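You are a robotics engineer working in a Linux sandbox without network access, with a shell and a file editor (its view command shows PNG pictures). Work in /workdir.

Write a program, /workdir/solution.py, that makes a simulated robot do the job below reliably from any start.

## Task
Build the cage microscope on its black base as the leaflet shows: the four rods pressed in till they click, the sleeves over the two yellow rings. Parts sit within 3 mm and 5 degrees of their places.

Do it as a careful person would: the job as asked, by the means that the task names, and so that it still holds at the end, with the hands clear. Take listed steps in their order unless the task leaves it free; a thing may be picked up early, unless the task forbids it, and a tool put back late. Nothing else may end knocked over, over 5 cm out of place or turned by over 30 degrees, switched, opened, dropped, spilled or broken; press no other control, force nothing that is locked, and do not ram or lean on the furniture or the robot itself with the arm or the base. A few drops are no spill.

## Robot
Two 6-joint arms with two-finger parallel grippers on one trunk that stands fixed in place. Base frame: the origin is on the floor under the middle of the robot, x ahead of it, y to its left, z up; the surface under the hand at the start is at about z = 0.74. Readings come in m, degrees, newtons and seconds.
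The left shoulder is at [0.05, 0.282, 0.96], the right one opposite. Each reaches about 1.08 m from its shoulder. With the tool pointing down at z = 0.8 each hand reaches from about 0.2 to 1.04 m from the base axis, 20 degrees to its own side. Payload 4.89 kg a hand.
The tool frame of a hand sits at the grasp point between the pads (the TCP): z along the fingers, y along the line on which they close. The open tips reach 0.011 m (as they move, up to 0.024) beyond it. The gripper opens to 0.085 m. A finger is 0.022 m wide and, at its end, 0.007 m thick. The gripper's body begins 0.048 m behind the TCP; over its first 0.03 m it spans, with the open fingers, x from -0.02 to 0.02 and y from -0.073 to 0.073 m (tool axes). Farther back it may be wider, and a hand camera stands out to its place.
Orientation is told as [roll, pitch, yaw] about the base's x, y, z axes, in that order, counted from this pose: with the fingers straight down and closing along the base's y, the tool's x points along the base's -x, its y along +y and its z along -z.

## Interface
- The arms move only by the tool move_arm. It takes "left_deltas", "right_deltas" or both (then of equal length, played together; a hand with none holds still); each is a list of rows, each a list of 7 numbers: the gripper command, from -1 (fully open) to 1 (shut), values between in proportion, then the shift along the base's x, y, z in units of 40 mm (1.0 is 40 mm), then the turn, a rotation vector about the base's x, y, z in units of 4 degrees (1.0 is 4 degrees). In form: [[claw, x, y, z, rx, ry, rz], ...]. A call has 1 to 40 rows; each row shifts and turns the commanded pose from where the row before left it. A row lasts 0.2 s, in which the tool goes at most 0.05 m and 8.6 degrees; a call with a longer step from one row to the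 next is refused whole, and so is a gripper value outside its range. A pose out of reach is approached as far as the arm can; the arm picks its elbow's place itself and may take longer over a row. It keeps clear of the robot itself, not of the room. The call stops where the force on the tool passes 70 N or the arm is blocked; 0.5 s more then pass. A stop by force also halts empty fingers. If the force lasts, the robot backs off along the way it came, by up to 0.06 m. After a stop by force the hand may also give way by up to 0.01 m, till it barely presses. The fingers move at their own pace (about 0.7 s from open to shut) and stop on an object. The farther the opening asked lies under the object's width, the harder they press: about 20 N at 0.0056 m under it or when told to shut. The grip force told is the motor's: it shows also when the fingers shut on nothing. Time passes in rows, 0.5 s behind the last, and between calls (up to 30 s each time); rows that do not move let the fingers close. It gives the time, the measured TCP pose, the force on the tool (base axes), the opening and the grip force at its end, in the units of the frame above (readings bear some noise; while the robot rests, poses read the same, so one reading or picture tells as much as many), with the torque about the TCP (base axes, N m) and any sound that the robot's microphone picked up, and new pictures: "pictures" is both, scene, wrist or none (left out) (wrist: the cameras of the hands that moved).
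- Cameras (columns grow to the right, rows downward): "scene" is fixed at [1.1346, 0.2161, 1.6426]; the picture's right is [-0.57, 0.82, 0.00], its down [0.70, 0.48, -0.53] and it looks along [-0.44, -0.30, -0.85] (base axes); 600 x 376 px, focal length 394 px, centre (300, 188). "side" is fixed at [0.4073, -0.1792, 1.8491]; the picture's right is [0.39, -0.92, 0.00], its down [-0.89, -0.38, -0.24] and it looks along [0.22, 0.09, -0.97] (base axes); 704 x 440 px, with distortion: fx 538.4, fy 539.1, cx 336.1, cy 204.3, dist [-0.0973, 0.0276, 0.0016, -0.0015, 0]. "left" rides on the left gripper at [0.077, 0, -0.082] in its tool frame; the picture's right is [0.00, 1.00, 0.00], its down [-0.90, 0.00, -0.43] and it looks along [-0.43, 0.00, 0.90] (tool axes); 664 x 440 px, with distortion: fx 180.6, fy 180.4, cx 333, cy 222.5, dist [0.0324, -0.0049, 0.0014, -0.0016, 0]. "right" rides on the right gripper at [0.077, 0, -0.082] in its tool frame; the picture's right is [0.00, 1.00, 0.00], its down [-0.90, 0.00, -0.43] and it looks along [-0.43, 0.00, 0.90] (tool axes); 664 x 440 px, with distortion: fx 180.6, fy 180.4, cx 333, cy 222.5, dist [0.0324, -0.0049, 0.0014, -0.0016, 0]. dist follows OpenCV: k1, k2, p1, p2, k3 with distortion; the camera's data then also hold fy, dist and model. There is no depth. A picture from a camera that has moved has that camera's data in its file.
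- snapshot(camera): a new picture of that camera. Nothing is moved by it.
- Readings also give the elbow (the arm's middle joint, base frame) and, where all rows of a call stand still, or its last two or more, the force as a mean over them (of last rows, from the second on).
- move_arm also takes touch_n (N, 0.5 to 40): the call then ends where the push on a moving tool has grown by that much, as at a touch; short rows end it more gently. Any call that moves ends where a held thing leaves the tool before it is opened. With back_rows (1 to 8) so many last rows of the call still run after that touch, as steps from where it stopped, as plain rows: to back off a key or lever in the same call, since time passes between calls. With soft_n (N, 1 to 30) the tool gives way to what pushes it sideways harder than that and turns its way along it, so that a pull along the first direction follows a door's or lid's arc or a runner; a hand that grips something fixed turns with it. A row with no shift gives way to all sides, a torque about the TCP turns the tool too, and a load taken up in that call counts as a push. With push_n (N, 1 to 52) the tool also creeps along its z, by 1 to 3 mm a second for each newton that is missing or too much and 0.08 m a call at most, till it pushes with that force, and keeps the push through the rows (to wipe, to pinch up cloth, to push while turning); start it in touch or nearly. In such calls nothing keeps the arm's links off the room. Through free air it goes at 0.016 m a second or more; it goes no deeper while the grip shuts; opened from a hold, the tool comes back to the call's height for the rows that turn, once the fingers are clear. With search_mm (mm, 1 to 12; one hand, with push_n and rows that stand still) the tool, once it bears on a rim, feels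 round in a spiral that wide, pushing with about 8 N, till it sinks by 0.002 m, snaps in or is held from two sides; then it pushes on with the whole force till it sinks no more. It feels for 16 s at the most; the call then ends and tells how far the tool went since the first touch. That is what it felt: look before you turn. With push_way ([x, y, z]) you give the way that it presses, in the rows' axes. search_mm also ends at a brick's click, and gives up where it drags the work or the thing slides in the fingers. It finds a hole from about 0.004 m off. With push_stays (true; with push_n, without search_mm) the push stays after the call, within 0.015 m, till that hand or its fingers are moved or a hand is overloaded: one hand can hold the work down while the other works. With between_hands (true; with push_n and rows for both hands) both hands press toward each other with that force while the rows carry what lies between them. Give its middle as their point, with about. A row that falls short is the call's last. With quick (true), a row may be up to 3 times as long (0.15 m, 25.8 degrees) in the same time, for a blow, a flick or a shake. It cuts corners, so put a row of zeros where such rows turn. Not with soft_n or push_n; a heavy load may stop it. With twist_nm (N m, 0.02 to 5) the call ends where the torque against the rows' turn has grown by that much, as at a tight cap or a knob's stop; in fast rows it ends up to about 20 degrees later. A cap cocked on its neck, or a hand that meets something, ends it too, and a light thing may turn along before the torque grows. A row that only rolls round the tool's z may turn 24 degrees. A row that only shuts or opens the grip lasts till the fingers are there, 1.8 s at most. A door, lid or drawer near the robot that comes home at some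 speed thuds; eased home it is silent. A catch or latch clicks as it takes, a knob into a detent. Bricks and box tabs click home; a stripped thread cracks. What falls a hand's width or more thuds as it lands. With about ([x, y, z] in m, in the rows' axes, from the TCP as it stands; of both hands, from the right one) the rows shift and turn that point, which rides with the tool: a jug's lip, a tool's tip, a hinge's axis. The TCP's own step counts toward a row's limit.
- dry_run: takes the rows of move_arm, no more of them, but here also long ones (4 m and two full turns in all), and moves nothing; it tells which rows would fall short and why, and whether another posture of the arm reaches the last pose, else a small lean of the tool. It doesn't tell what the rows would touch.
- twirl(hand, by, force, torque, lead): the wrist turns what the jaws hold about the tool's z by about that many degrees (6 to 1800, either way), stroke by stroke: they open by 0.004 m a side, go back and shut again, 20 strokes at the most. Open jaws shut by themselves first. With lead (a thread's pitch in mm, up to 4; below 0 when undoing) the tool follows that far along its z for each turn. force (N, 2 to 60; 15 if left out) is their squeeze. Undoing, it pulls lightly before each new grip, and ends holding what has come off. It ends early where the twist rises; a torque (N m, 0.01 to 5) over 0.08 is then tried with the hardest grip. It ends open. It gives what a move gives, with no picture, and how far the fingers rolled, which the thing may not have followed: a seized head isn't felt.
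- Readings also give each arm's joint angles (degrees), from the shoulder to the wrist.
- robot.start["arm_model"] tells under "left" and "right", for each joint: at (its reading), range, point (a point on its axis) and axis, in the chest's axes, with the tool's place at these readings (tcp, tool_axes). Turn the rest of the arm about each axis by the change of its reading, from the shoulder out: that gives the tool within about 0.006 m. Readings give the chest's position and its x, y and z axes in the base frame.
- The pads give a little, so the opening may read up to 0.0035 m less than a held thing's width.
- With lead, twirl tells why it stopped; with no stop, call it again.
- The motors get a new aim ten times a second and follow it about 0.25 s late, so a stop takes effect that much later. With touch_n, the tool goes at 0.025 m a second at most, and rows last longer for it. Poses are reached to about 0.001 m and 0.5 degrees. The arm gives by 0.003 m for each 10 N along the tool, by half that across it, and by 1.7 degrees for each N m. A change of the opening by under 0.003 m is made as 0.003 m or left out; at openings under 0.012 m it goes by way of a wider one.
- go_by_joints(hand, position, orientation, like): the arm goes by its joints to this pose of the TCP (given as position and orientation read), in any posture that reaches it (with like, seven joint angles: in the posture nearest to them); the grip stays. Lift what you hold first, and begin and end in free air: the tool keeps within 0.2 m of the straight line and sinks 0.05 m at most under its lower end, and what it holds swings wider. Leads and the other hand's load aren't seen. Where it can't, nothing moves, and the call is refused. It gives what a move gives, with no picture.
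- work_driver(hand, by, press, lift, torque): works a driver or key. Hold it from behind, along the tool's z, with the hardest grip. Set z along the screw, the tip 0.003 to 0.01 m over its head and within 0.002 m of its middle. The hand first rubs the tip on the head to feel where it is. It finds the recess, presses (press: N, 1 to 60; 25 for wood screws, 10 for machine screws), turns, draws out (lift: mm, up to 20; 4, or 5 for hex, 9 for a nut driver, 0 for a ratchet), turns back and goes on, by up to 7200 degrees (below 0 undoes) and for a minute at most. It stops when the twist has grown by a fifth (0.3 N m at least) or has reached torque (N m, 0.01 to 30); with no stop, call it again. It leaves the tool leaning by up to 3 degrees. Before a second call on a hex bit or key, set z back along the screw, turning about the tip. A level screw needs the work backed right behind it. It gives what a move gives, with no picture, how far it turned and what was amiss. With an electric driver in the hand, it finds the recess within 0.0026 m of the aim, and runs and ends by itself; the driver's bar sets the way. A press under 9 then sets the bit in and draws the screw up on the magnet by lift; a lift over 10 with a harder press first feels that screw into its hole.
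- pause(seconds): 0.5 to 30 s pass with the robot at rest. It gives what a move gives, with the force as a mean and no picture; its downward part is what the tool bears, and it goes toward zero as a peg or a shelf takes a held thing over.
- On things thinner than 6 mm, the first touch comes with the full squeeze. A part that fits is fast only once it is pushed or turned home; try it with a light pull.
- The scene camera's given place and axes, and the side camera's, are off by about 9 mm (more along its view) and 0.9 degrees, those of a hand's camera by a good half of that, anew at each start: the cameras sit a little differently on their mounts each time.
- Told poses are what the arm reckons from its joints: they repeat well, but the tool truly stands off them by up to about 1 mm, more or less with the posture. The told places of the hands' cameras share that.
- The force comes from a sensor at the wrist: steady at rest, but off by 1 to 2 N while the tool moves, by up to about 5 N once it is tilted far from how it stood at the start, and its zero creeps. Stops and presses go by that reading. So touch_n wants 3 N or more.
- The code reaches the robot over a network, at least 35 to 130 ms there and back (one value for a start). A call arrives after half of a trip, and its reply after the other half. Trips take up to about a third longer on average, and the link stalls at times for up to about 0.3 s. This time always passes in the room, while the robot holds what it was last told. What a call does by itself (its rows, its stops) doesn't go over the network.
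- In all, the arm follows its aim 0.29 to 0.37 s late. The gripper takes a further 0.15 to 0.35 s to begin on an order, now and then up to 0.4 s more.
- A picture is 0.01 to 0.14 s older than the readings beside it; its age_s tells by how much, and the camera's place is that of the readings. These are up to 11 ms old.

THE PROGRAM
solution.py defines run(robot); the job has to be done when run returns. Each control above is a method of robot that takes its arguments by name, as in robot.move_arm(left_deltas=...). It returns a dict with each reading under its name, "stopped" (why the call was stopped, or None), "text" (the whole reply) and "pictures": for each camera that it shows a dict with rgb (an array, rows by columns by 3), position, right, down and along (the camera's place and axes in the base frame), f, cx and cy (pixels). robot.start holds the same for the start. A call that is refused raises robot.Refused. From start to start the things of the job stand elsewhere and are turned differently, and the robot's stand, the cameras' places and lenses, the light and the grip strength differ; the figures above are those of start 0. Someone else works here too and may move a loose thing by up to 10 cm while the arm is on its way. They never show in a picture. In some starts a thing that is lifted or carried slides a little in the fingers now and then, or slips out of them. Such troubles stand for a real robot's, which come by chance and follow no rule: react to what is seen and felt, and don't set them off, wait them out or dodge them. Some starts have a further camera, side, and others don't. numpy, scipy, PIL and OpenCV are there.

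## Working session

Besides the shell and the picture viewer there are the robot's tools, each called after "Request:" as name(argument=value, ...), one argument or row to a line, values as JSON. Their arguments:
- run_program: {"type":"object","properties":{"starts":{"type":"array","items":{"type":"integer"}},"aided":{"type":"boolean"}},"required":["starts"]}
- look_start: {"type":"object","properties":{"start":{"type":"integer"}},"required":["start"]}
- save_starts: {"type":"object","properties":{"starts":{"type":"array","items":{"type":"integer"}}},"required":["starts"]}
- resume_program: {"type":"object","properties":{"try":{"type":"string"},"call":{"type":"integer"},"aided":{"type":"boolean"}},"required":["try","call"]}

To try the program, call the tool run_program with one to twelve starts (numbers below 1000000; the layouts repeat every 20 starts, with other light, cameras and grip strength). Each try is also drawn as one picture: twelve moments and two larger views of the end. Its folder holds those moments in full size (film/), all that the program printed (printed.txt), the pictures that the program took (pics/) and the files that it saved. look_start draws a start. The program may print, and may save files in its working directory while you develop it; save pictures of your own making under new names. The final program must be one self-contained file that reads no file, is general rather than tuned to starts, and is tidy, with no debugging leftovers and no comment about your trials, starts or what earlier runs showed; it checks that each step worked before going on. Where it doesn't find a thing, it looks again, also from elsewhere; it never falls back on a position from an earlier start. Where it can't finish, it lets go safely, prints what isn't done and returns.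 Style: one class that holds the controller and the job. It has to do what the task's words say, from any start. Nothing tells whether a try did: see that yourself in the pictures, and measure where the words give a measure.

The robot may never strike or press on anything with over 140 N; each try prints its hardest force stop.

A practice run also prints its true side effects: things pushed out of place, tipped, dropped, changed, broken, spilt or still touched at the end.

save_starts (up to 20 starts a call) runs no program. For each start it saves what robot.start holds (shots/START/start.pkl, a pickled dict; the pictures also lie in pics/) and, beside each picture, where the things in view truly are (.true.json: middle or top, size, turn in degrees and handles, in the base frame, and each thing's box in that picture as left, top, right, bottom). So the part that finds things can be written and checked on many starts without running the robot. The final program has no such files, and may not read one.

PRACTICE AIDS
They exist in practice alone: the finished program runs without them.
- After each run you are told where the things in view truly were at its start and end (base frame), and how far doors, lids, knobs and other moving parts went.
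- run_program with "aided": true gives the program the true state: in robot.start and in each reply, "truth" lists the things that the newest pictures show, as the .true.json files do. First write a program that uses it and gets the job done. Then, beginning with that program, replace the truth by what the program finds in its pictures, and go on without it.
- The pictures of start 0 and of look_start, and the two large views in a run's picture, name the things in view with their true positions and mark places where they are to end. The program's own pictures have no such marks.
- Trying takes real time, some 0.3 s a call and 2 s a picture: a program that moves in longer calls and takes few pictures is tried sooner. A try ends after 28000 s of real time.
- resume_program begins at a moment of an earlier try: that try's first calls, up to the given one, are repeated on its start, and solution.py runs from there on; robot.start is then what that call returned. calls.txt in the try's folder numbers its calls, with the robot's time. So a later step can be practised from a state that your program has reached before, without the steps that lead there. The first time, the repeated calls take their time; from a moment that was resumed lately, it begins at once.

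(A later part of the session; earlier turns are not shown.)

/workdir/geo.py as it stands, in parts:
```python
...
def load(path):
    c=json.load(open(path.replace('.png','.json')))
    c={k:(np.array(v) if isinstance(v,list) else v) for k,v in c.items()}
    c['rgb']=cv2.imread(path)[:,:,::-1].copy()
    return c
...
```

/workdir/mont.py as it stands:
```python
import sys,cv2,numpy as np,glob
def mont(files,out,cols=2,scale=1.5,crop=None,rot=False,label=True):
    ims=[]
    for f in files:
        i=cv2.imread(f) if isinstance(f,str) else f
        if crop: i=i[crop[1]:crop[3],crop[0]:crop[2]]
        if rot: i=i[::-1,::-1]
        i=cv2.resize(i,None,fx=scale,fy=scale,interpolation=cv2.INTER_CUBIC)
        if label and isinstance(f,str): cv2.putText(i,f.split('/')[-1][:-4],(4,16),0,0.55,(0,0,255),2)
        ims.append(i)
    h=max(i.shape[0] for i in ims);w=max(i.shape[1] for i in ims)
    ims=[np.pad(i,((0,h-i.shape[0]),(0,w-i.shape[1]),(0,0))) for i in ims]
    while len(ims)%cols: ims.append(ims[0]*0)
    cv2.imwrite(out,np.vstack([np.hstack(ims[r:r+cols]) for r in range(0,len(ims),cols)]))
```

View /workdir/runs/017_start20/film.png

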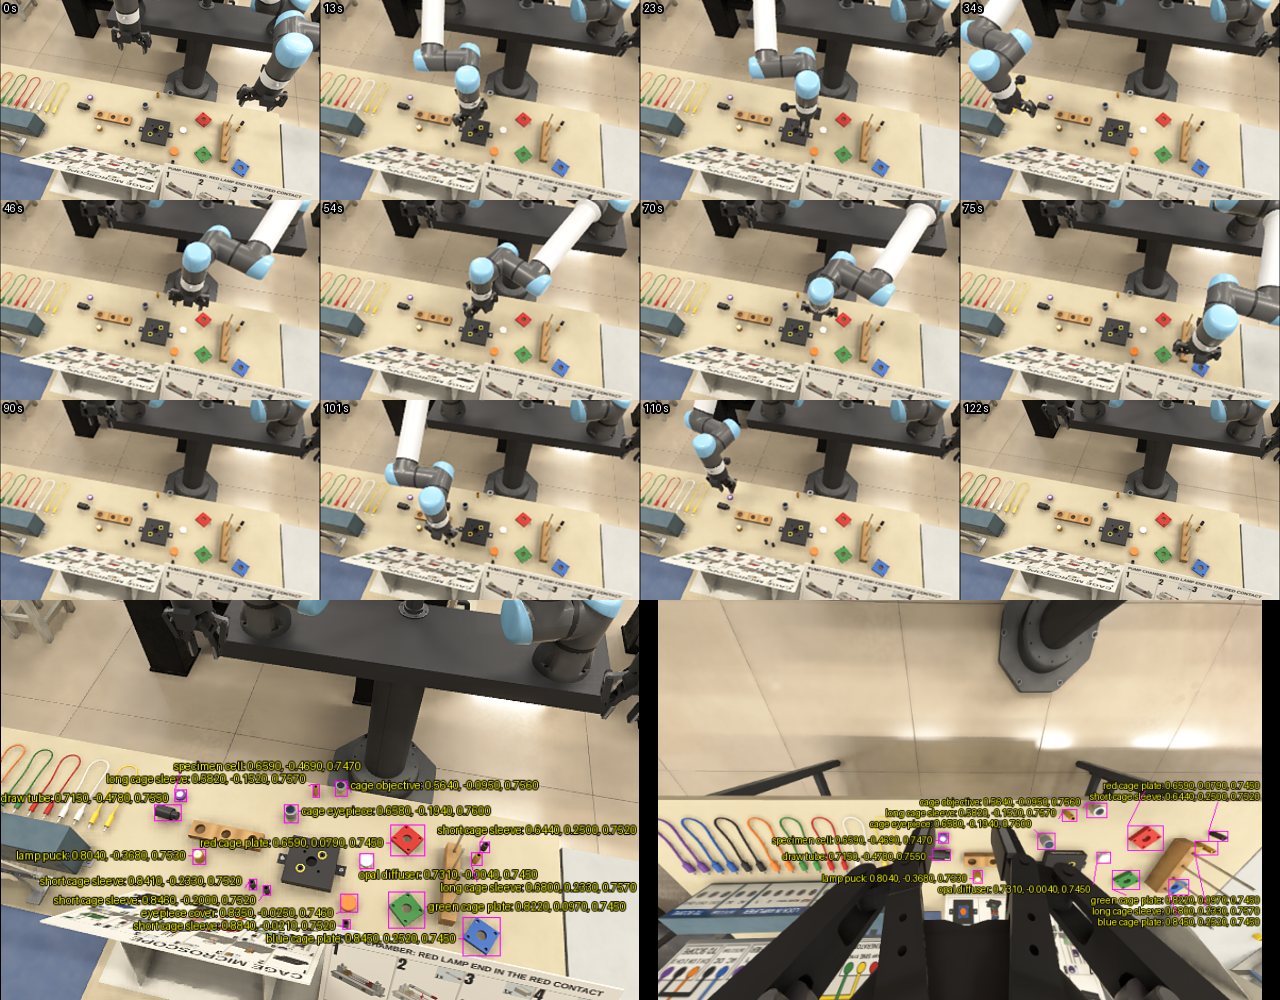

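Request:
run_program(
  starts=[22,23,24,25,26,27,28,29,30,31,32,34],
  aided=true,
)

```text
start 22: the program ran to its end; ended at 134 s after 90 calls; force stops 0; side effects: none; picture: runs/018_start22/film.png
truly, at the start (base frame, m): lamp puck middle [0.714, -0.186, 0.753], turned 134.0 degrees; opal diffuser middle [0.44, -0.162, 0.745], turned -155.0 degrees; short cage sleeve middle [0.485, 0.113, 0.752], turned -161.0 degrees; short cage sleeve middle [0.594, 0.079, 0.752], turned 70.0 degrees; green cage plate middle [0.489, -0.236, 0.745], turned -105.0 degrees; short cage sleeve middle [0.649, 0.213, 0.752], turned -82.0 degrees; short cage sleeve middle [0.54, -0.076, 0.752], turned -30.0 degrees; red cage plate middle [0.604, -0.001, 0.745], turned 128.0 degrees; long cage sleeve middle [0.548, 0.062, 0.757], turned -80.0 degrees; long cage sleeve middle [0.637, -0.077, 0.757], turned -153.0 degrees; blue cage plate middle [0.474, 0.033, 0.745], turned 77.0 degrees; specimen cell middle [0.497, -0.389, 0.747], turned -39.0 degrees; cage objective middle [0.522, -0.304, 0.756], turned 78.0 degrees; draw tube middle [0.68, -0.284, 0.767], turned -77.0 degrees; cage eyepiece middle [0.711, -0.391, 0.76], turned 30.0 degrees; eyepiece cover middle [0.469, -0.081, 0.746], turned 37.0 degrees
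truly, at the end (base frame, m): lamp puck middle [0.714, -0.186, 0.753], turned 134.0 degrees; opal diffuser middle [0.44, -0.162, 0.745], turned -155.0 degrees; short cage sleeve middle [0.485, 0.113, 0.752], turned -161.0 degrees; short cage sleeve middle [0.594, 0.079, 0.752], turned 70.0 degrees; green cage plate middle [0.489, -0.236, 0.745], turned -105.0 degrees; short cage sleeve middle [0.649, 0.213, 0.752], turned -82.0 degrees; short cage sleeve middle [0.54, -0.076, 0.752], turned -30.0 degrees; red cage plate middle [0.604, -0.001, 0.745], turned 128.0 degrees; long cage sleeve middle [0.548, 0.062, 0.757], turned -80.0 degrees; long cage sleeve middle [0.637, -0.077, 0.757], turned -153.0 degrees; blue cage plate middle [0.474, 0.033, 0.745], turned 77.0 degrees; specimen cell middle [0.497, -0.389, 0.747], turned -39.0 degrees; cage objective middle [0.522, -0.304, 0.756], turned 78.0 degrees; draw tube middle [0.68, -0.284, 0.767], turned -77.0 degrees; cage eyepiece middle [0.711, -0.391, 0.76], turned 30.0 degrees; eyepiece cover middle [0.469, -0.081, 0.746], turned 37.0 degrees

start 23: the program ran to its end; ended at 140 s after 90 calls; force stops 0; side effects: none; picture: runs/018_start23/film.png
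truly, at the start (base frame, m): lamp puck middle [0.658, -0.32, 0.753], turned 80.0 degrees; opal diffuser middle [0.68, -0.247, 0.745], turned -77.0 degrees; short cage sleeve middle [0.531, -0.062, 0.752], turned -87.0 degrees; short cage sleeve middle [0.531, -0.24, 0.752], turned -15.0 degrees; green cage plate middle [0.584, 0.063, 0.745], turned -81.0 degrees; short cage sleeve middle [0.432, 0.193, 0.752], turned -81.0 degrees; short cage sleeve middle [0.501, 0.007, 0.752], turned 104.0 degrees; red cage plate middle [0.66, 0.282, 0.745], turned -20.0 degrees; long cage sleeve middle [0.526, -0.105, 0.757], turned -66.0 degrees; long cage sleeve middle [0.726, 0.111, 0.757], turned 42.0 degrees; blue cage plate middle [0.689, 0.004, 0.745], turned -72.0 degrees; specimen cell middle [0.706, -0.431, 0.747], turned 46.0 degrees; cage objective middle [0.481, -0.044, 0.756], turned 110.0 degrees; draw tube middle [0.644, -0.421, 0.767], turned 31.0 degrees; cage eyepiece middle [0.465, -0.343, 0.76], turned 128.0 degrees; eyepiece cover middle [0.51, -0.167, 0.746], turned -135.0 degrees
truly, at the end (base frame, m): lamp puck middle [0.658, -0.32, 0.753], turned 80.0 degrees; opal diffuser middle [0.68, -0.247, 0.745], turned -77.0 degrees; short cage sleeve middle [0.531, -0.062, 0.752], turned -87.0 degrees; short cage sleeve middle [0.531, -0.24, 0.752], turned -15.0 degrees; green cage plate middle [0.584, 0.063, 0.745], turned -81.0 degrees; short cage sleeve middle [0.432, 0.193, 0.752], turned -81.0 degrees; short cage sleeve middle [0.501, 0.007, 0.752], turned 104.0 degrees; red cage plate middle [0.66, 0.282, 0.745], turned -20.0 degrees; long cage sleeve middle [0.526, -0.105, 0.757], turned -66.0 degrees; long cage sleeve middle [0.726, 0.111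, 0.757], turned 42.0 degrees; blue cage plate middle [0.689, 0.004, 0.745], turned -72.0 degrees; specimen cell middle [0.706, -0.431, 0.747], turned 46.0 degrees; cage objective middle [0.481, -0.044, 0.756], turned 110.0 degrees; draw tube middle [0.644, -0.421, 0.767], turned 31.0 degrees; cage eyepiece middle [0.465, -0.343, 0.76], turned 128.0 degrees; eyepiece cover middle [0.51, -0.167, 0.746], turned -135.0 degrees

start 24: the program ran to its end; ended at 127 s after 87 calls; force stops 0; side effects: none; picture: runs/018_start24/film.png
truly, at the start (base frame, m): lamp puck middle [0.572, 0.055, 0.753], turned 62.0 degrees; opal diffuser middle [0.571, -0.357, 0.745], turned 42.0 degrees; short cage sleeve middle [0.81, 0.201, 0.752], turned 173.0 degrees; short cage sleeve middle [0.628, -0.294, 0.752], turned -168.0 degrees; green cage plate middle [0.59, 0.372, 0.745], turned -64.0 degrees; short cage sleeve middle [0.766, 0.213, 0.752], turned 88.0 degrees; short cage sleeve middle [0.725, 0.169, 0.752], turned -56.0 degrees; red cage plate middle [0.576, -0.021, 0.745], turned -8.0 degrees; long cage sleeve middle [0.622, 0.09, 0.757], turned 123.0 degrees; long cage sleeve middle [0.797, 0.029, 0.757], turned -32.0 degrees; blue cage plate middle [0.797, 0.381, 0.745], turned 147.0 degrees; specimen cell middle [0.624, 0.039, 0.747], turned 5.0 degrees; cage objective middle [0.798, -0.043, 0.756], turned 128.0 degrees; draw tube middle [0.627, -0.087, 0.767], turned 169.0 degrees; cage eyepiece middle [0.749, -0.143, 0.76], turned -174.0 degrees; eyepiece cover middle [0.773, -0.292, 0.746], turned 131.0 degrees
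truly, at the end (base frame, m): lamp puck middle [0.572, 0.055, 0.753], turned 62.0 degrees; opal diffuser middle [0.571, -0.357, 0.745], turned 42.0 degrees; short cage sleeve middle [0.81, 0.201, 0.752], turned 173.0 degrees; short cage sleeve middle [0.628, -0.294, 0.752], turned -168.0 degrees; green cage plate middle [0.59, 0.372, 0.745], turned -64.0 degrees; short cage sleeve middle [0.766, 0.213, 0.752], turned 88.0 degrees; short cage sleeve middle [0.785, 0.182, 0.752], turned -56.0 degrees; red cage plate middle [0.576, -0.021, 0.745], turned -8.0 degrees; long cage sleeve middle [0.622, 0.09, 0.757], turned 123.0 degrees; long cage sleeve middle [0.797, 0.029, 0.757], turned -32.0 degrees; blue cage plate middle [0.797, 0.381, 0.745], turned 147.0 degrees; specimen cell middle [0.624, 0.039, 0.747], turned 5.0 degrees; cage objective middle [0.798, -0.043, 0.756], turned 128.0 degrees; draw tube middle [0.627, -0.087, 0.767], turned 169.0 degrees; cage eyepiece middle [0.749, -0.143, 0.76], turned -174.0 degrees; eyepiece cover middle [0.773, -0.292, 0.746], turned 131.0 degrees

start 25: the program ran to its end; ended at 139 s after 93 calls; force stops 0; side effects: none; picture: runs/018_start25/film.png
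truly, at the start (base frame, m): lamp puck middle [0.698, -0.24, 0.753], turned 121.0 degrees; opal diffuser middle [0.701, -0.184, 0.745], turned -146.0 degrees; short cage sleeve middle [0.505, -0.056, 0.752], turned -62.0 degrees; short cage sleeve middle [0.503, -0.322, 0.752], turned 128.0 degrees; green cage plate middle [0.459, 0.018, 0.745], turned 83.0 degrees; short cage sleeve middle [0.48, 0.093, 0.752], turned -35.0 degrees; short cage sleeve middle [0.734, 0.162, 0.752], turned 43.0 degrees; red cage plate middle [0.607, 0.063, 0.745], turned 161.0 degrees; long cage sleeve middle [0.649, -0.005, 0.757], turned -148.0 degrees; long cage sleeve middle [0.531, 0.019, 0.757], turned -28.0 degrees; blue cage plate middle [0.694, 0.063, 0.745], turned 0.0 degrees; specimen cell middle [0.573, -0.005, 0.747], turned 17.0 degrees; cage objective middle [0.443, -0.235, 0.756], turned 58.0 degrees; draw tube middle [0.471, -0.125, 0.767], turned -137.0 degrees; cage eyepiece middle [0.495, -0.211, 0.76], turned 8.0 degrees; eyepiece cover middle [0.642, -0.487, 0.746], turned -82.0 degrees
truly, at the end (base frame, m): lamp puck middle [0.698, -0.24, 0.753], turned 121.0 degrees; opal diffuser middle [0.701, -0.184, 0.745], turned -146.0 degrees; short cage sleeve middle [0.505, -0.056, 0.752], turned -62.0 degrees; short cage sleeve middle [0.503, -0.322, 0.752], turned 128.0 degrees; green cage plate middle [0.459, 0.018, 0.745], turned 83.0 degrees; short cage sleeve middle [0.48, 0.093, 0.752], turned -35.0 degrees; short cage sleeve middle [0.734, 0.162, 0.752], turned 43.0 degrees; red cage plate middle [0.607, 0.063, 0.745], turned 161.0 degrees; long cage sleeve middle [0.649, -0.005, 0.757], turned -148.0 degrees; long cage sleeve middle [0.531, 0.019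, 0.757], turned -28.0 degrees; blue cage plate middle [0.694, 0.063, 0.745], turned 0.0 degrees; specimen cell middle [0.573, -0.005, 0.747], turned 17.0 degrees; cage objective middle [0.443, -0.235, 0.756], turned 58.0 degrees; draw tube middle [0.471, -0.125, 0.767], turned -137.0 degrees; cage eyepiece middle [0.495, -0.211, 0.76], turned 8.0 degrees; eyepiece cover middle [0.642, -0.487, 0.746], turned -82.0 degrees

start 26: the program ran to its end; ended at 123 s after 81 calls; force stops 0; side effects: none; picture: runs/018_start26/film.png
truly, at the start (base frame, m): lamp puck middle [0.856, -0.083, 0.753], turned 87.0 degrees; opal diffuser middle [0.746, -0.526, 0.745], turned -91.0 degrees; short cage sleeve middle [0.638, -0.192, 0.752], turned -124.0 degrees; short cage sleeve middle [0.783, -0.275, 0.752], turned 161.0 degrees; green cage plate middle [0.816, 0.035, 0.745], turned -49.0 degrees; short cage sleeve middle [0.825, 0.179, 0.752], turned 27.0 degrees; short cage sleeve middle [0.611, 0.039, 0.752], turned -147.0 degrees; red cage plate middle [0.73, 0.223, 0.745], turned 156.0 degrees; long cage sleeve middle [0.89, 0.039, 0.757], turned -138.0 degrees; long cage sleeve middle [0.676, -0.145, 0.757], turned -37.0 degrees; blue cage plate middle [0.625, 0.228, 0.745], turned -157.0 degrees; specimen cell middle [0.653, -0.363, 0.747], turned -83.0 degrees; cage objective middle [0.854, -0.512, 0.756], turned 66.0 degrees; draw tube middle [0.86, -0.348, 0.767], turned 90.0 degrees; cage eyepiece middle [0.678, -0.304, 0.76], turned -46.0 degrees; eyepiece cover middle [0.628, -0.467, 0.746], turned -166.0 degrees
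truly, at the end (base frame, m): lamp puck middle [0.856, -0.083, 0.753], turned 87.0 degrees; opal diffuser middle [0.746, -0.526, 0.745], turned -91.0 degrees; short cage sleeve middle [0.638, -0.192, 0.752], turned -124.0 degrees; short cage sleeve middle [0.783, -0.275, 0.752], turned 161.0 degrees; green cage plate middle [0.816, 0.035, 0.745], turned -49.0 degrees; short cage sleeve middle [0.825, 0.179, 0.752], turned 27.0 degrees; short cage sleeve middle [0.611, 0.039, 0.752], turned -147.0 degrees; red cage plate middle [0.73, 0.223, 0.745], turned 156.0 degrees; long cage sleeve middle [0.89, 0.039, 0.757], turned -138.0 degrees; long cage sleeve middle [0.676, -0.145, 0.757], turned -37.0 degrees; blue cage plate middle [0.625, 0.228, 0.745], turned -157.0 degrees; specimen cell middle [0.653, -0.363, 0.747], turned -83.0 degrees; cage objective middle [0.877, -0.599, 0.752], turned 28.0 degrees; draw tube middle [0.86, -0.348, 0.767], turned 90.0 degrees; cage eyepiece middle [0.678, -0.304, 0.76], turned -46.0 degrees; eyepiece cover middle [0.628, -0.467, 0.746], turned -166.0 degrees

start 27: the program ran to its end; ended at 136 s after 87 calls; force stops 0; side effects: none; picture: runs/018_start27/film.png
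truly, at the start (base frame, m): lamp puck middle [0.648, -0.325, 0.753], turned -141.0 degrees; opal diffuser middle [0.856, -0.379, 0.745], turned 139.0 degrees; short cage sleeve middle [0.597, 0.071, 0.752], turned 152.0 degrees; short cage sleeve middle [0.728, -0.05, 0.752], turned -97.0 degrees; green cage plate middle [0.668, -0.003, 0.745], turned 100.0 degrees; short cage sleeve middle [0.771, 0.23, 0.752], turned 72.0 degrees; short cage sleeve middle [0.831, 0.172, 0.752], turned -119.0 degrees; red cage plate middle [0.854, 0.239, 0.745], turned -72.0 degrees; long cage sleeve middle [0.582, -0.028, 0.757], turned 123.0 degrees; long cage sleeve middle [0.708, 0.177, 0.757], turned -43.0 degrees; blue cage plate middle [0.845, 0.044, 0.745], turned -14.0 degrees; specimen cell middle [0.676, -0.232, 0.747], turned 41.0 degrees; cage objective middle [0.589, -0.286, 0.756], turned -171.0 degrees; draw tube middle [0.859, -0.267, 0.767], turned -46.0 degrees; cage eyepiece middle [0.822, -0.478, 0.76], turned 86.0 degrees; eyepiece cover middle [0.784, -0.38, 0.746], turned -111.0 degrees
truly, at the end (base frame, m): lamp puck middle [0.648, -0.325, 0.753], turned -141.0 degrees; opal diffuser middle [0.856, -0.379, 0.745], turned 139.0 degrees; short cage sleeve middle [0.597, 0.071, 0.752], turned 152.0 degrees; short cage sleeve middle [0.728, -0.05, 0.752], turned -97.0 degrees; green cage plate middle [0.668, -0.003, 0.745], turned 100.0 degrees; short cage sleeve middle [0.771, 0.23, 0.752], turned 72.0 degrees; short cage sleeve middle [0.831, 0.172, 0.752], turned -119.0 degrees; red cage plate middle [0.854, 0.239, 0.745], turned -72.0 degrees; long cage sleeve middle [0.582, -0.028, 0.757], turned 123.0 degrees; long cage sleeve middle [0.708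, 0.177, 0.757], turned -43.0 degrees; blue cage plate middle [0.845, 0.044, 0.745], turned -14.0 degrees; specimen cell middle [0.676, -0.232, 0.747], turned 41.0 degrees; cage objective middle [0.589, -0.286, 0.756], turned -171.0 degrees; draw tube middle [0.859, -0.267, 0.767], turned -46.0 degrees; cage eyepiece middle [0.822, -0.478, 0.76], turned 86.0 degrees; eyepiece cover middle [0.784, -0.38, 0.746], turned -111.0 degrees

start 28: the program ran to its end; ended at 144 s after 90 calls; force stops 0; side effects: none; picture: runs/018_start28/film.png
truly, at the start (base frame, m): lamp puck middle [0.752, -0.258, 0.753], turned 56.0 degrees; opal diffuser middle [0.644, -0.369, 0.745], turned -128.0 degrees; short cage sleeve middle [0.547, 0.047, 0.752], turned 152.0 degrees; short cage sleeve middle [0.616, -0.016, 0.752], turned -175.0 degrees; green cage plate middle [0.802, 0.099, 0.745], turned -14.0 degrees; short cage sleeve middle [0.615, -0.085, 0.752], turned 154.0 degrees; short cage sleeve middle [0.824, 0.248, 0.752], turned 29.0 degrees; red cage plate middle [0.603, 0.169, 0.745], turned 112.0 degrees; long cage sleeve middle [0.813, 0.325, 0.757], turned -175.0 degrees; long cage sleeve middle [0.652, -0.062, 0.757], turned 177.0 degrees; blue cage plate middle [0.744, 0.418, 0.745], turned -5.0 degrees; specimen cell middle [0.566, -0.089, 0.747], turned 54.0 degrees; cage objective middle [0.601, -0.157, 0.756], turned -86.0 degrees; draw tube middle [0.595, 0.069, 0.767], turned 90.0 degrees; cage eyepiece middle [0.538, -0.162, 0.76], turned -172.0 degrees; eyepiece cover middle [0.674, 0.081, 0.746], turned 107.0 degrees
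truly, at the end (base frame, m): lamp puck middle [0.752, -0.258, 0.753], turned 56.0 degrees; opal diffuser middle [0.644, -0.369, 0.745], turned -128.0 degrees; short cage sleeve middle [0.547, 0.047, 0.752], turned 152.0 degrees; short cage sleeve middle [0.616, -0.016, 0.752], turned -175.0 degrees; green cage plate middle [0.802, 0.099, 0.745], turned -14.0 degrees; short cage sleeve middle [0.615, -0.085, 0.752], turned 154.0 degrees; short cage sleeve middle [0.824, 0.248, 0.752], turned 29.0 degrees; red cage plate middle [0.603, 0.169, 0.745], turned 112.0 degrees; long cage sleeve middle [0.813, 0.325, 0.757], turned -175.0 degrees; long cage sleeve middle [0.652, -0.062, 0.757], turned 177.0 degrees; blue cage plate middle [0.744, 0.418, 0.745], turned -5.0 degrees; specimen cell middle [0.566, -0.089, 0.747], turned 54.0 degrees; cage objective middle [0.601, -0.157, 0.756], turned -86.0 degrees; draw tube middle [0.595, 0.069, 0.767], turned 90.0 degrees; cage eyepiece middle [0.538, -0.162, 0.76], turned -172.0 degrees; eyepiece cover middle [0.706, 0.155, 0.746], turned 103.0 degrees

start 29: the program ran to its end; ended at 121 s after 84 calls; force stops 0; side effects: none; picture: runs/018_start29/film.png
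truly, at the start (base frame, m): lamp puck middle [0.509, -0.318, 0.753], turned 2.0 degrees; opal diffuser middle [0.481, -0.136, 0.745], turned -133.0 degrees; short cage sleeve middle [0.496, -0.014, 0.752], turned -31.0 degrees; short cage sleeve middle [0.658, -0.122, 0.752], turned 101.0 degrees; green cage plate middle [0.59, 0.139, 0.745], turned 101.0 degrees; short cage sleeve middle [0.449, 0.035, 0.752], turned 123.0 degrees; short cage sleeve middle [0.727, 0.298, 0.752], turned 180.0 degrees; red cage plate middle [0.659, 0.369, 0.745], turned 94.0 degrees; long cage sleeve middle [0.578, 0.203, 0.757], turned 125.0 degrees; long cage sleeve middle [0.721, 0.167, 0.757], turned 96.0 degrees; blue cage plate middle [0.678, 0.08, 0.745], turned 16.0 degrees; specimen cell middle [0.667, -0.392, 0.747], turned 1.0 degrees; cage objective middle [0.634, 0.212, 0.756], turned 117.0 degrees; draw tube middle [0.5, -0.224, 0.767], turned 37.0 degrees; cage eyepiece middle [0.508, 0.045, 0.76], turned -167.0 degrees; eyepiece cover middle [0.696, -0.192, 0.746], turned 3.0 degrees
truly, at the end (base frame, m): lamp puck middle [0.509, -0.318, 0.753], turned 2.0 degrees; opal diffuser middle [0.481, -0.136, 0.745], turned -133.0 degrees; short cage sleeve middle [0.496, -0.014, 0.752], turned -31.0 degrees; short cage sleeve middle [0.658, -0.122, 0.752], turned 101.0 degrees; green cage plate middle [0.59, 0.139, 0.745], turned 101.0 degrees; short cage sleeve middle [0.449, 0.035, 0.752], turned 123.0 degrees; short cage sleeve middle [0.727, 0.298, 0.752], turned 180.0 degrees; red cage plate middle [0.659, 0.369, 0.745], turned 94.0 degrees; long cage sleeve middle [0.578, 0.203, 0.757], turned 125.0 degrees; long cage sleeve middle [0.721, 0.167, 0.757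], turned 96.0 degrees; blue cage plate middle [0.678, 0.08, 0.745], turned 16.0 degrees; specimen cell middle [0.667, -0.392, 0.747], turned 1.0 degrees; cage objective middle [0.634, 0.212, 0.756], turned 117.0 degrees; draw tube middle [0.5, -0.224, 0.767], turned 37.0 degrees; cage eyepiece middle [0.508, 0.045, 0.76], turned -167.0 degrees; eyepiece cover middle [0.696, -0.192, 0.746], turned 3.0 degrees

start 30: the program ran to its end; ended at 129 s after 84 calls; force stops 0; side effects: none; picture: runs/018_start30/film.png
truly, at the start (base frame, m): lamp puck middle [0.505, -0.122, 0.753], turned -14.0 degrees; opal diffuser middle [0.76, -0.191, 0.745], turned -83.0 degrees; short cage sleeve middle [0.761, -0.139, 0.752], turned 57.0 degrees; short cage sleeve middle [0.694, -0.045, 0.752], turned -17.0 degrees; green cage plate middle [0.529, -0.039, 0.745], turned 72.0 degrees; short cage sleeve middle [0.588, -0.251, 0.752], turned 174.0 degrees; short cage sleeve middle [0.557, -0.105, 0.752], turned 154.0 degrees; red cage plate middle [0.732, 0.017, 0.745], turned -78.0 degrees; long cage sleeve middle [0.518, 0.125, 0.757], turned -168.0 degrees; long cage sleeve middle [0.705, 0.188, 0.757], turned 132.0 degrees; blue cage plate middle [0.723, -0.31, 0.745], turned -21.0 degrees; specimen cell middle [0.707, -0.507, 0.747], turned 86.0 degrees; cage objective middle [0.736, -0.055, 0.756], turned -130.0 degrees; draw tube middle [0.535, -0.405, 0.767], turned -158.0 degrees; cage eyepiece middle [0.567, -0.35, 0.76], turned 11.0 degrees; eyepiece cover middle [0.752, -0.418, 0.746], turned 171.0 degrees
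truly, at the end (base frame, m): lamp puck middle [0.505, -0.122, 0.753], turned -14.0 degrees; opal diffuser middle [0.76, -0.191, 0.745], turned -83.0 degrees; short cage sleeve middle [0.761, -0.139, 0.752], turned 57.0 degrees; short cage sleeve middle [0.694, -0.045, 0.752], turned -17.0 degrees; green cage plate middle [0.529, -0.039, 0.745], turned 72.0 degrees; short cage sleeve middle [0.588, -0.251, 0.752], turned 174.0 degrees; short cage sleeve middle [0.557, -0.105, 0.752], turned 154.0 degrees; red cage plate middle [0.732, 0.017, 0.745], turned -78.0 degrees; long cage sleeve middle [0.518, 0.125, 0.757], turned -168.0 degrees; long cage sleeve middle [0.705, 0.188, 0.757], turned 132.0 degrees; blue cage plate middle [0.723, -0.31, 0.745], turned -21.0 degrees; specimen cell middle [0.707, -0.507, 0.747], turned 86.0 degrees; cage objective middle [0.736, -0.055, 0.756], turned -130.0 degrees; draw tube middle [0.535, -0.405, 0.767], turned -158.0 degrees; cage eyepiece middle [0.567, -0.35, 0.76], turned 11.0 degrees; eyepiece cover middle [0.752, -0.418, 0.746], turned 171.0 degrees

start 31: the program ran to its end; ended at 120 s after 84 calls; force stops 0; side effects: none; picture: runs/018_start31/film.png
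truly, at the start (base frame, m): lamp puck middle [0.527, -0.249, 0.753], turned -92.0 degrees; opal diffuser middle [0.469, 0.12, 0.745], turned 136.0 degrees; short cage sleeve middle [0.709, 0.002, 0.752], turned -125.0 degrees; short cage sleeve middle [0.435, 0.184, 0.752], turned 30.0 degrees; green cage plate middle [0.447, 0.383, 0.745], turned -119.0 degrees; short cage sleeve middle [0.552, 0.235, 0.752], turned 114.0 degrees; short cage sleeve middle [0.436, 0.243, 0.752], turned -148.0 degrees; red cage plate middle [0.694, 0.405, 0.745], turned 145.0 degrees; long cage sleeve middle [0.599, 0.216, 0.757], turned 57.0 degrees; long cage sleeve middle [0.732, 0.243, 0.757], turned -35.0 degrees; blue cage plate middle [0.707, 0.179, 0.745], turned 56.0 degrees; specimen cell middle [0.653, -0.27, 0.747], turned 41.0 degrees; cage objective middle [0.581, -0.33, 0.756], turned -133.0 degrees; draw tube middle [0.698, -0.077, 0.767], turned 175.0 degrees; cage eyepiece middle [0.688, -0.135, 0.76], turned -71.0 degrees; eyepiece cover middle [0.49, 0.0, 0.746], turned -154.0 degrees
truly, at the end (base frame, m): lamp puck middle [0.527, -0.249, 0.753], turned -92.0 degrees; opal diffuser middle [0.469, 0.12, 0.745], turned 136.0 degrees; short cage sleeve middle [0.709, 0.002, 0.752], turned -125.0 degrees; short cage sleeve middle [0.435, 0.184, 0.752], turned 30.0 degrees; green cage plate middle [0.447, 0.383, 0.745], turned -119.0 degrees; short cage sleeve middle [0.552, 0.235, 0.752], turned 114.0 degrees; short cage sleeve middle [0.436, 0.243, 0.752], turned -148.0 degrees; red cage plate middle [0.694, 0.405, 0.745], turned 145.0 degrees; long cage sleeve middle [0.599, 0.216, 0.757], turned 57.0 degrees; long cage sleeve middle [0.732, 0.243,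 0.757], turned -35.0 degrees; blue cage plate middle [0.707, 0.179, 0.745], turned 56.0 degrees; specimen cell middle [0.653, -0.27, 0.747], turned 41.0 degrees; cage objective middle [0.581, -0.33, 0.756], turned -133.0 degrees; draw tube middle [0.698, -0.077, 0.767], turned 175.0 degrees; cage eyepiece middle [0.688, -0.135, 0.76], turned -71.0 degrees; eyepiece cover middle [0.49, 0.0, 0.746], turned -154.0 degrees

start 32: the program ran to its end; ended at 134 s after 87 calls; force stops 0; side effects: none; picture: runs/018_start32/film.png
truly, at the start (base frame, m): lamp puck middle [0.539, -0.219, 0.753], turned 158.0 degrees; opal diffuser middle [0.81, -0.18, 0.745], turned -17.0 degrees; short cage sleeve middle [0.722, 0.287, 0.752], turned 60.0 degrees; short cage sleeve middle [0.822, 0.076, 0.752], turned 110.0 degrees; green cage plate middle [0.574, 0.319, 0.745], turned 75.0 degrees; short cage sleeve middle [0.817, 0.007, 0.752], turned -48.0 degrees; short cage sleeve middle [0.782, 0.023, 0.752], turned -46.0 degrees; red cage plate middle [0.675, 0.06, 0.745], turned -94.0 degrees; long cage sleeve middle [0.541, -0.157, 0.757], turned -118.0 degrees; long cage sleeve middle [0.824, 0.305, 0.757], turned 63.0 degrees; blue cage plate middle [0.715, 0.146, 0.745], turned -107.0 degrees; specimen cell middle [0.764, -0.318, 0.747], turned 91.0 degrees; cage objective middle [0.602, -0.149, 0.756], turned 16.0 degrees; draw tube middle [0.594, -0.085, 0.767], turned -93.0 degrees; cage eyepiece middle [0.78, -0.259, 0.76], turned 15.0 degrees; eyepiece cover middle [0.604, -0.373, 0.746], turned 128.0 degrees
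truly, at the end (base frame, m): lamp puck middle [0.539, -0.219, 0.753], turned 158.0 degrees; opal diffuser middle [0.81, -0.18, 0.745], turned -17.0 degrees; short cage sleeve middle [0.722, 0.287, 0.752], turned 60.0 degrees; short cage sleeve middle [0.822, 0.076, 0.752], turned 110.0 degrees; green cage plate middle [0.574, 0.319, 0.745], turned 75.0 degrees; short cage sleeve middle [0.817, 0.007, 0.752], turned -48.0 degrees; short cage sleeve middle [0.782, 0.023, 0.752], turned -46.0 degrees; red cage plate middle [0.675, 0.06, 0.745], turned -94.0 degrees; long cage sleeve middle [0.541, -0.157, 0.757], turned -118.0 degrees; long cage sleeve middle [0.824, 0.305, 0.757], turned 63.0 degrees; blue cage plate middle [0.715, 0.146, 0.745], turned -107.0 degrees; specimen cell middle [0.764, -0.318, 0.747], turned 91.0 degrees; cage objective middle [0.602, -0.149, 0.756], turned 16.0 degrees; draw tube middle [0.594, -0.085, 0.767], turned -93.0 degrees; cage eyepiece middle [0.78, -0.259, 0.76], turned 15.0 degrees; eyepiece cover middle [0.604, -0.373, 0.746], turned 128.0 degrees

start 34: the program ran to its end; ended at 129 s after 87 calls; force stops 0; side effects: none; picture: runs/018_start34/film.png
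truly, at the start (base frame, m): lamp puck middle [0.765, -0.319, 0.753], turned -73.0 degrees; opal diffuser middle [0.503, -0.297, 0.745], turned -7.0 degrees; short cage sleeve middle [0.701, 0.323, 0.752], turned -22.0 degrees; short cage sleeve middle [0.745, 0.092, 0.752], turned 13.0 degrees; green cage plate middle [0.53, 0.119, 0.745], turned 46.0 degrees; short cage sleeve middle [0.569, 0.23, 0.752], turned 153.0 degrees; short cage sleeve middle [0.501, -0.143, 0.752], turned -9.0 degrees; red cage plate middle [0.725, 0.166, 0.745], turned -83.0 degrees; long cage sleeve middle [0.515, 0.227, 0.757], turned 176.0 degrees; long cage sleeve middle [0.654, 0.368, 0.757], turned 60.0 degrees; blue cage plate middle [0.647, 0.127, 0.745], turned -10.0 degrees; specimen cell middle [0.72, -0.125, 0.747], turned 115.0 degrees; cage objective middle [0.692, -0.329, 0.756], turned -75.0 degrees; draw tube middle [0.728, 0.054, 0.755], turned 107.0 degrees; cage eyepiece middle [0.563, -0.098, 0.76], turned -113.0 degrees; eyepiece cover middle [0.574, 0.04, 0.746], turned 21.0 degrees
truly, at the end (base frame, m): lamp puck middle [0.765, -0.319, 0.753], turned -73.0 degrees; opal diffuser middle [0.503, -0.297, 0.745], turned -7.0 degrees; short cage sleeve middle [0.701, 0.323, 0.752], turned -22.0 degrees; short cage sleeve middle [0.745, 0.092, 0.752], turned 13.0 degrees; green cage plate middle [0.53, 0.119, 0.745], turned 46.0 degrees; short cage sleeve middle [0.569, 0.23, 0.752], turned 153.0 degrees; short cage sleeve middle [0.501, -0.143, 0.752], turned -9.0 degrees; red cage plate middle [0.725, 0.166, 0.745], turned -83.0 degrees; long cage sleeve middle [0.515, 0.227, 0.757], turned 176.0 degrees; long cage sleeve middle [0.654, 0.368, 0.757],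 turned 60.0 degrees; blue cage plate middle [0.647, 0.127, 0.745], turned -10.0 degrees; specimen cell middle [0.72, -0.125, 0.747], turned 115.0 degrees; cage objective middle [0.692, -0.329, 0.756], turned -75.0 degrees; draw tube middle [0.728, 0.054, 0.755], turned 107.0 degrees; cage eyepiece middle [0.563, -0.098, 0.76], turned -113.0 degrees; eyepiece cover middle [0.574, 0.04, 0.746], turned 21.0 degrees
```

```bash
cd /workdir; cat > ds.py <<'E'
import pickle,glob,numpy as np,cv2
def starts(): return sorted(int(f.split('start')[1].split('/')[0]) for f in glob.glob('/workdir/runs/01[789]_start*/data.pkl'))
def data(s): return pickle.load(open(glob.glob(f'/workdir/runs/01[789]_start{s}/data.pkl')[0],'rb'))
E
python3 -c "
from ds import *
from mont import mont
d=data(26)
print([(s['hand'][0],s['tag']) for s in d['shots']])
print({k:(v if k!='rgb' else v.shape) for k,v in d['shots'][0]['pic'].items()})
ims=[s['pic']['rgb'][:,:,::-1].copy() for s in d['shots'] if s['tag']=='survey']
mont(ims[:8],'v/a.png',2,1,rot=True)
for s in d['shots']:
  for t in s['truth']:
    if 'objective' in t['name']: print(s['tag'],t['centre'],t['tilt'],t['size'])
"
```

```text
[('r', 'first'), ('r', 'cal'), ('r', 'cal'), ('r', 'cal'), ('r', 'cal'), ('r', 'cal'), ('r', 'cal'), ('r', 'cal'), ('r', 'survey'), ('r', 'survey'), ('r', 'survey'), ('r', 'survey'), ('l', 'survey'), ('l', 'survey'), ('l', 'survey'), ('l', 'survey'), ('l', 'cal'), ('l', 'cal'), ('l', 'cal'), ('l', 'cal'), ('l', 'cal'), ('l', 'cal'), ('l', 'cal'), ('l', 'rack'), ('l', 'rack'), ('l', 'close'), ('r', 'close'), ('r', 'close'), ('r', 'close'), ('r', 'close'), ('r', 'close'), ('r', 'close'), ('r', 'close')]
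{'position': array([ 0.5049, -0.0707,  1.0591]), 'right': array([0.e+00, 1.e+00, 5.e-04]), 'down': array([ 7.613e-01, -4.000e-04,  6.484e-01]), 'along': array([ 6.484e-01,  4.000e-04, -7.613e-01]), 'f': 180.6, 'cx': 333.0, 'cy': 222.5, 'fy': 180.4, 'dist': array([ 0.0324, -0.0049,  0.0014, -0.0016,  0.    ]), 'model': 'radial', 'age_s': 0.023, 'rgb': (440, 664, 3)}
first [0.854, -0.512, 0.756] 0 [0.027, 0.027, 0.033]
cal [0.854, -0.512, 0.756] 0 [0.027, 0.027, 0.033]
cal [0.854, -0.512, 0.756] 0 [0.027, 0.027, 0.033]
cal [0.854, -0.512, 0.756] 0 [0.027, 0.027, 0.033]
cal [0.854, -0.512, 0.756] 0 [0.027, 0.027, 0.033]
cal [0.854, -0.512, 0.756] 0 [0.027, 0.027, 0.033]
cal [0.854, -0.512, 0.756] 0 [0.027, 0.027, 0.033]
cal [0.854, -0.512, 0.756] 0 [0.027, 0.027, 0.033]
survey [0.854, -0.512, 0.756] 0 [0.027, 0.027, 0.033]
survey [0.854, -0.512, 0.756] 0 [0.027, 0.027, 0.033]
survey [0.854, -0.512, 0.756] 0 [0.027, 0.027, 0.033]
survey [0.854, -0.512, 0.756] 0 [0.027, 0.027, 0.033]
survey [0.854, -0.512, 0.756] 0 [0.027, 0.027, 0.033]
survey [0.854, -0.512, 0.756] 0 [0.027, 0.027, 0.033]
survey [0.854, -0.512, 0.756] 0 [0.027, 0.027, 0.033]
survey [0.854, -0.512, 0.756] 0 [0.027, 0.027, 0.033]
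cal [0.854, -0.512, 0.756] 0 [0.027, 0.027, 0.033]
cal [0.854, -0.512, 0.756] 0 [0.027, 0.027, 0.033]
cal [0.854, -0.512, 0.756] 0 [0.027, 0.027, 0.033]
cal [0.854, -0.512, 0.756] 0 [0.027, 0.027, 0.033]
cal [0.854, -0.512, 0.756] 0 [0.027, 0.027, 0.033]
cal [0.854, -0.512, 0.756] 0 [0.027, 0.027, 0.033]
cal [0.854, -0.512, 0.756] 0 [0.027, 0.027, 0.033]
rack [0.854, -0.512, 0.756] 0 [0.027, 0.027, 0.033]
rack [0.854, -0.512, 0.756] 0 [0.027, 0.027, 0.033]
close [0.854, -0.512, 0.756] 0 [0.027, 0.027, 0.033]
close [0.854, -0.512, 0.756] 0 [0.027, 0.027, 0.033]
close [0.854, -0.512, 0.756] 0 [0.027, 0.027, 0.033]
close [0.854, -0.512, 0.756] 0 [0.027, 0.027, 0.033]
close [0.869, -0.572, 0.756] 47 [0.027, 0.027, 0.033]
close [0.877, -0.599, 0.752] 79 [0.027, 0.027, 0.033]
close [0.877, -0.599, 0.752] 79 [0.027, 0.027, 0.033]
close [0.877, -0.599, 0.752] 79 [0.027, 0.027, 0.033]
```

View /workdir/v/a.png

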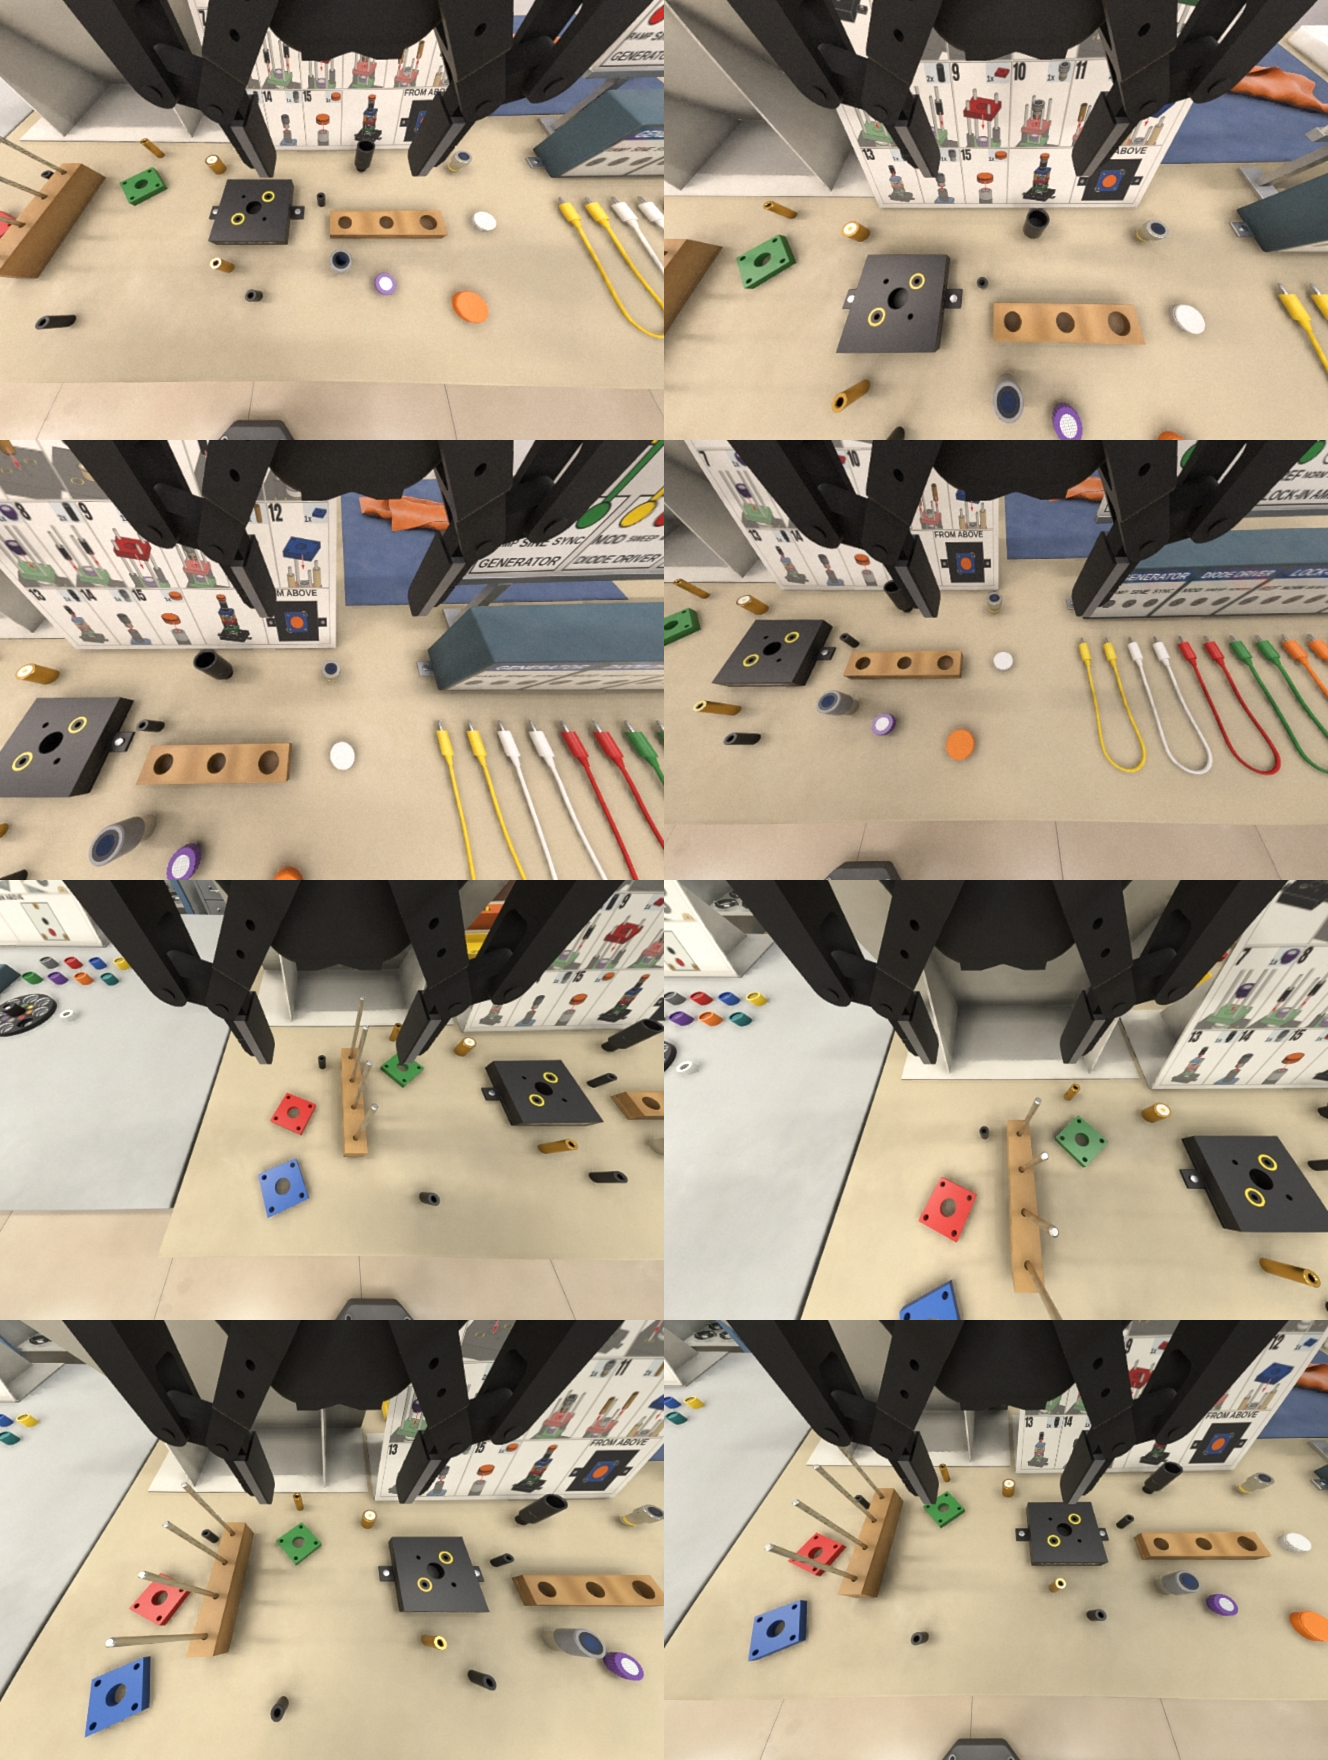

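```bash
cd /workdir; python3 -c "
from ds import *
from mont import mont
d=data(26)
ims=[s['pic']['rgb'][:,:,::-1].copy() for s in d['shots'] if s['tag']=='close']
for s in d['shots'][-8:]: print(s['tool'][0])
mont(ims[-6:],'v/a.png',2,1,rot=True)
for S in starts():
  d=data(S); a={};
  for s in d['shots']:
    for t in s['truth']:
      a.setdefault(t['name'],[]).append((tuple(t['centre']),t['tilt']))
  for k,v in a.items():
    u=list(dict.fromkeys(v)); n={'short cage sleeve':4,'long cage sleeve':2}.get(k,1)
    if len(u)>n and 'rod' not in k: print(S,k,u[n-1:] if n==1 else u[n:])
print(a.keys())
"
```

```text
[ 676.6 -145.6  824.9]
[ 746.6 -525.   823.9]
[ 638.2 -192.1  824.4]
[ 652.7 -362.8  824.8]
[ 854.  -512.6  824.4]
[ 860.1 -348.3  824.1]
[ 677.5 -304.1  824.2]
[ 627.6 -466.5  823.5]
24 short cage sleeve [((0.785, 0.182, 0.752), 0)]
26 cage objective [((0.854, -0.512, 0.756), 0), ((0.869, -0.572, 0.756), 47), ((0.877, -0.599, 0.752), 79)]
28 eyepiece cover [((0.674, 0.081, 0.746), 0), ((0.7, 0.14, 0.746), 0), ((0.706, 0.155, 0.746), 0)]
dict_keys(['lamp puck', 'opal diffuser', 'short cage sleeve', 'green cage plate', 'red cage plate', 'long cage sleeve', 'blue cage plate', 'specimen cell', 'cage objective', 'draw tube', 'cage eyepiece', 'eyepiece cover'])
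```

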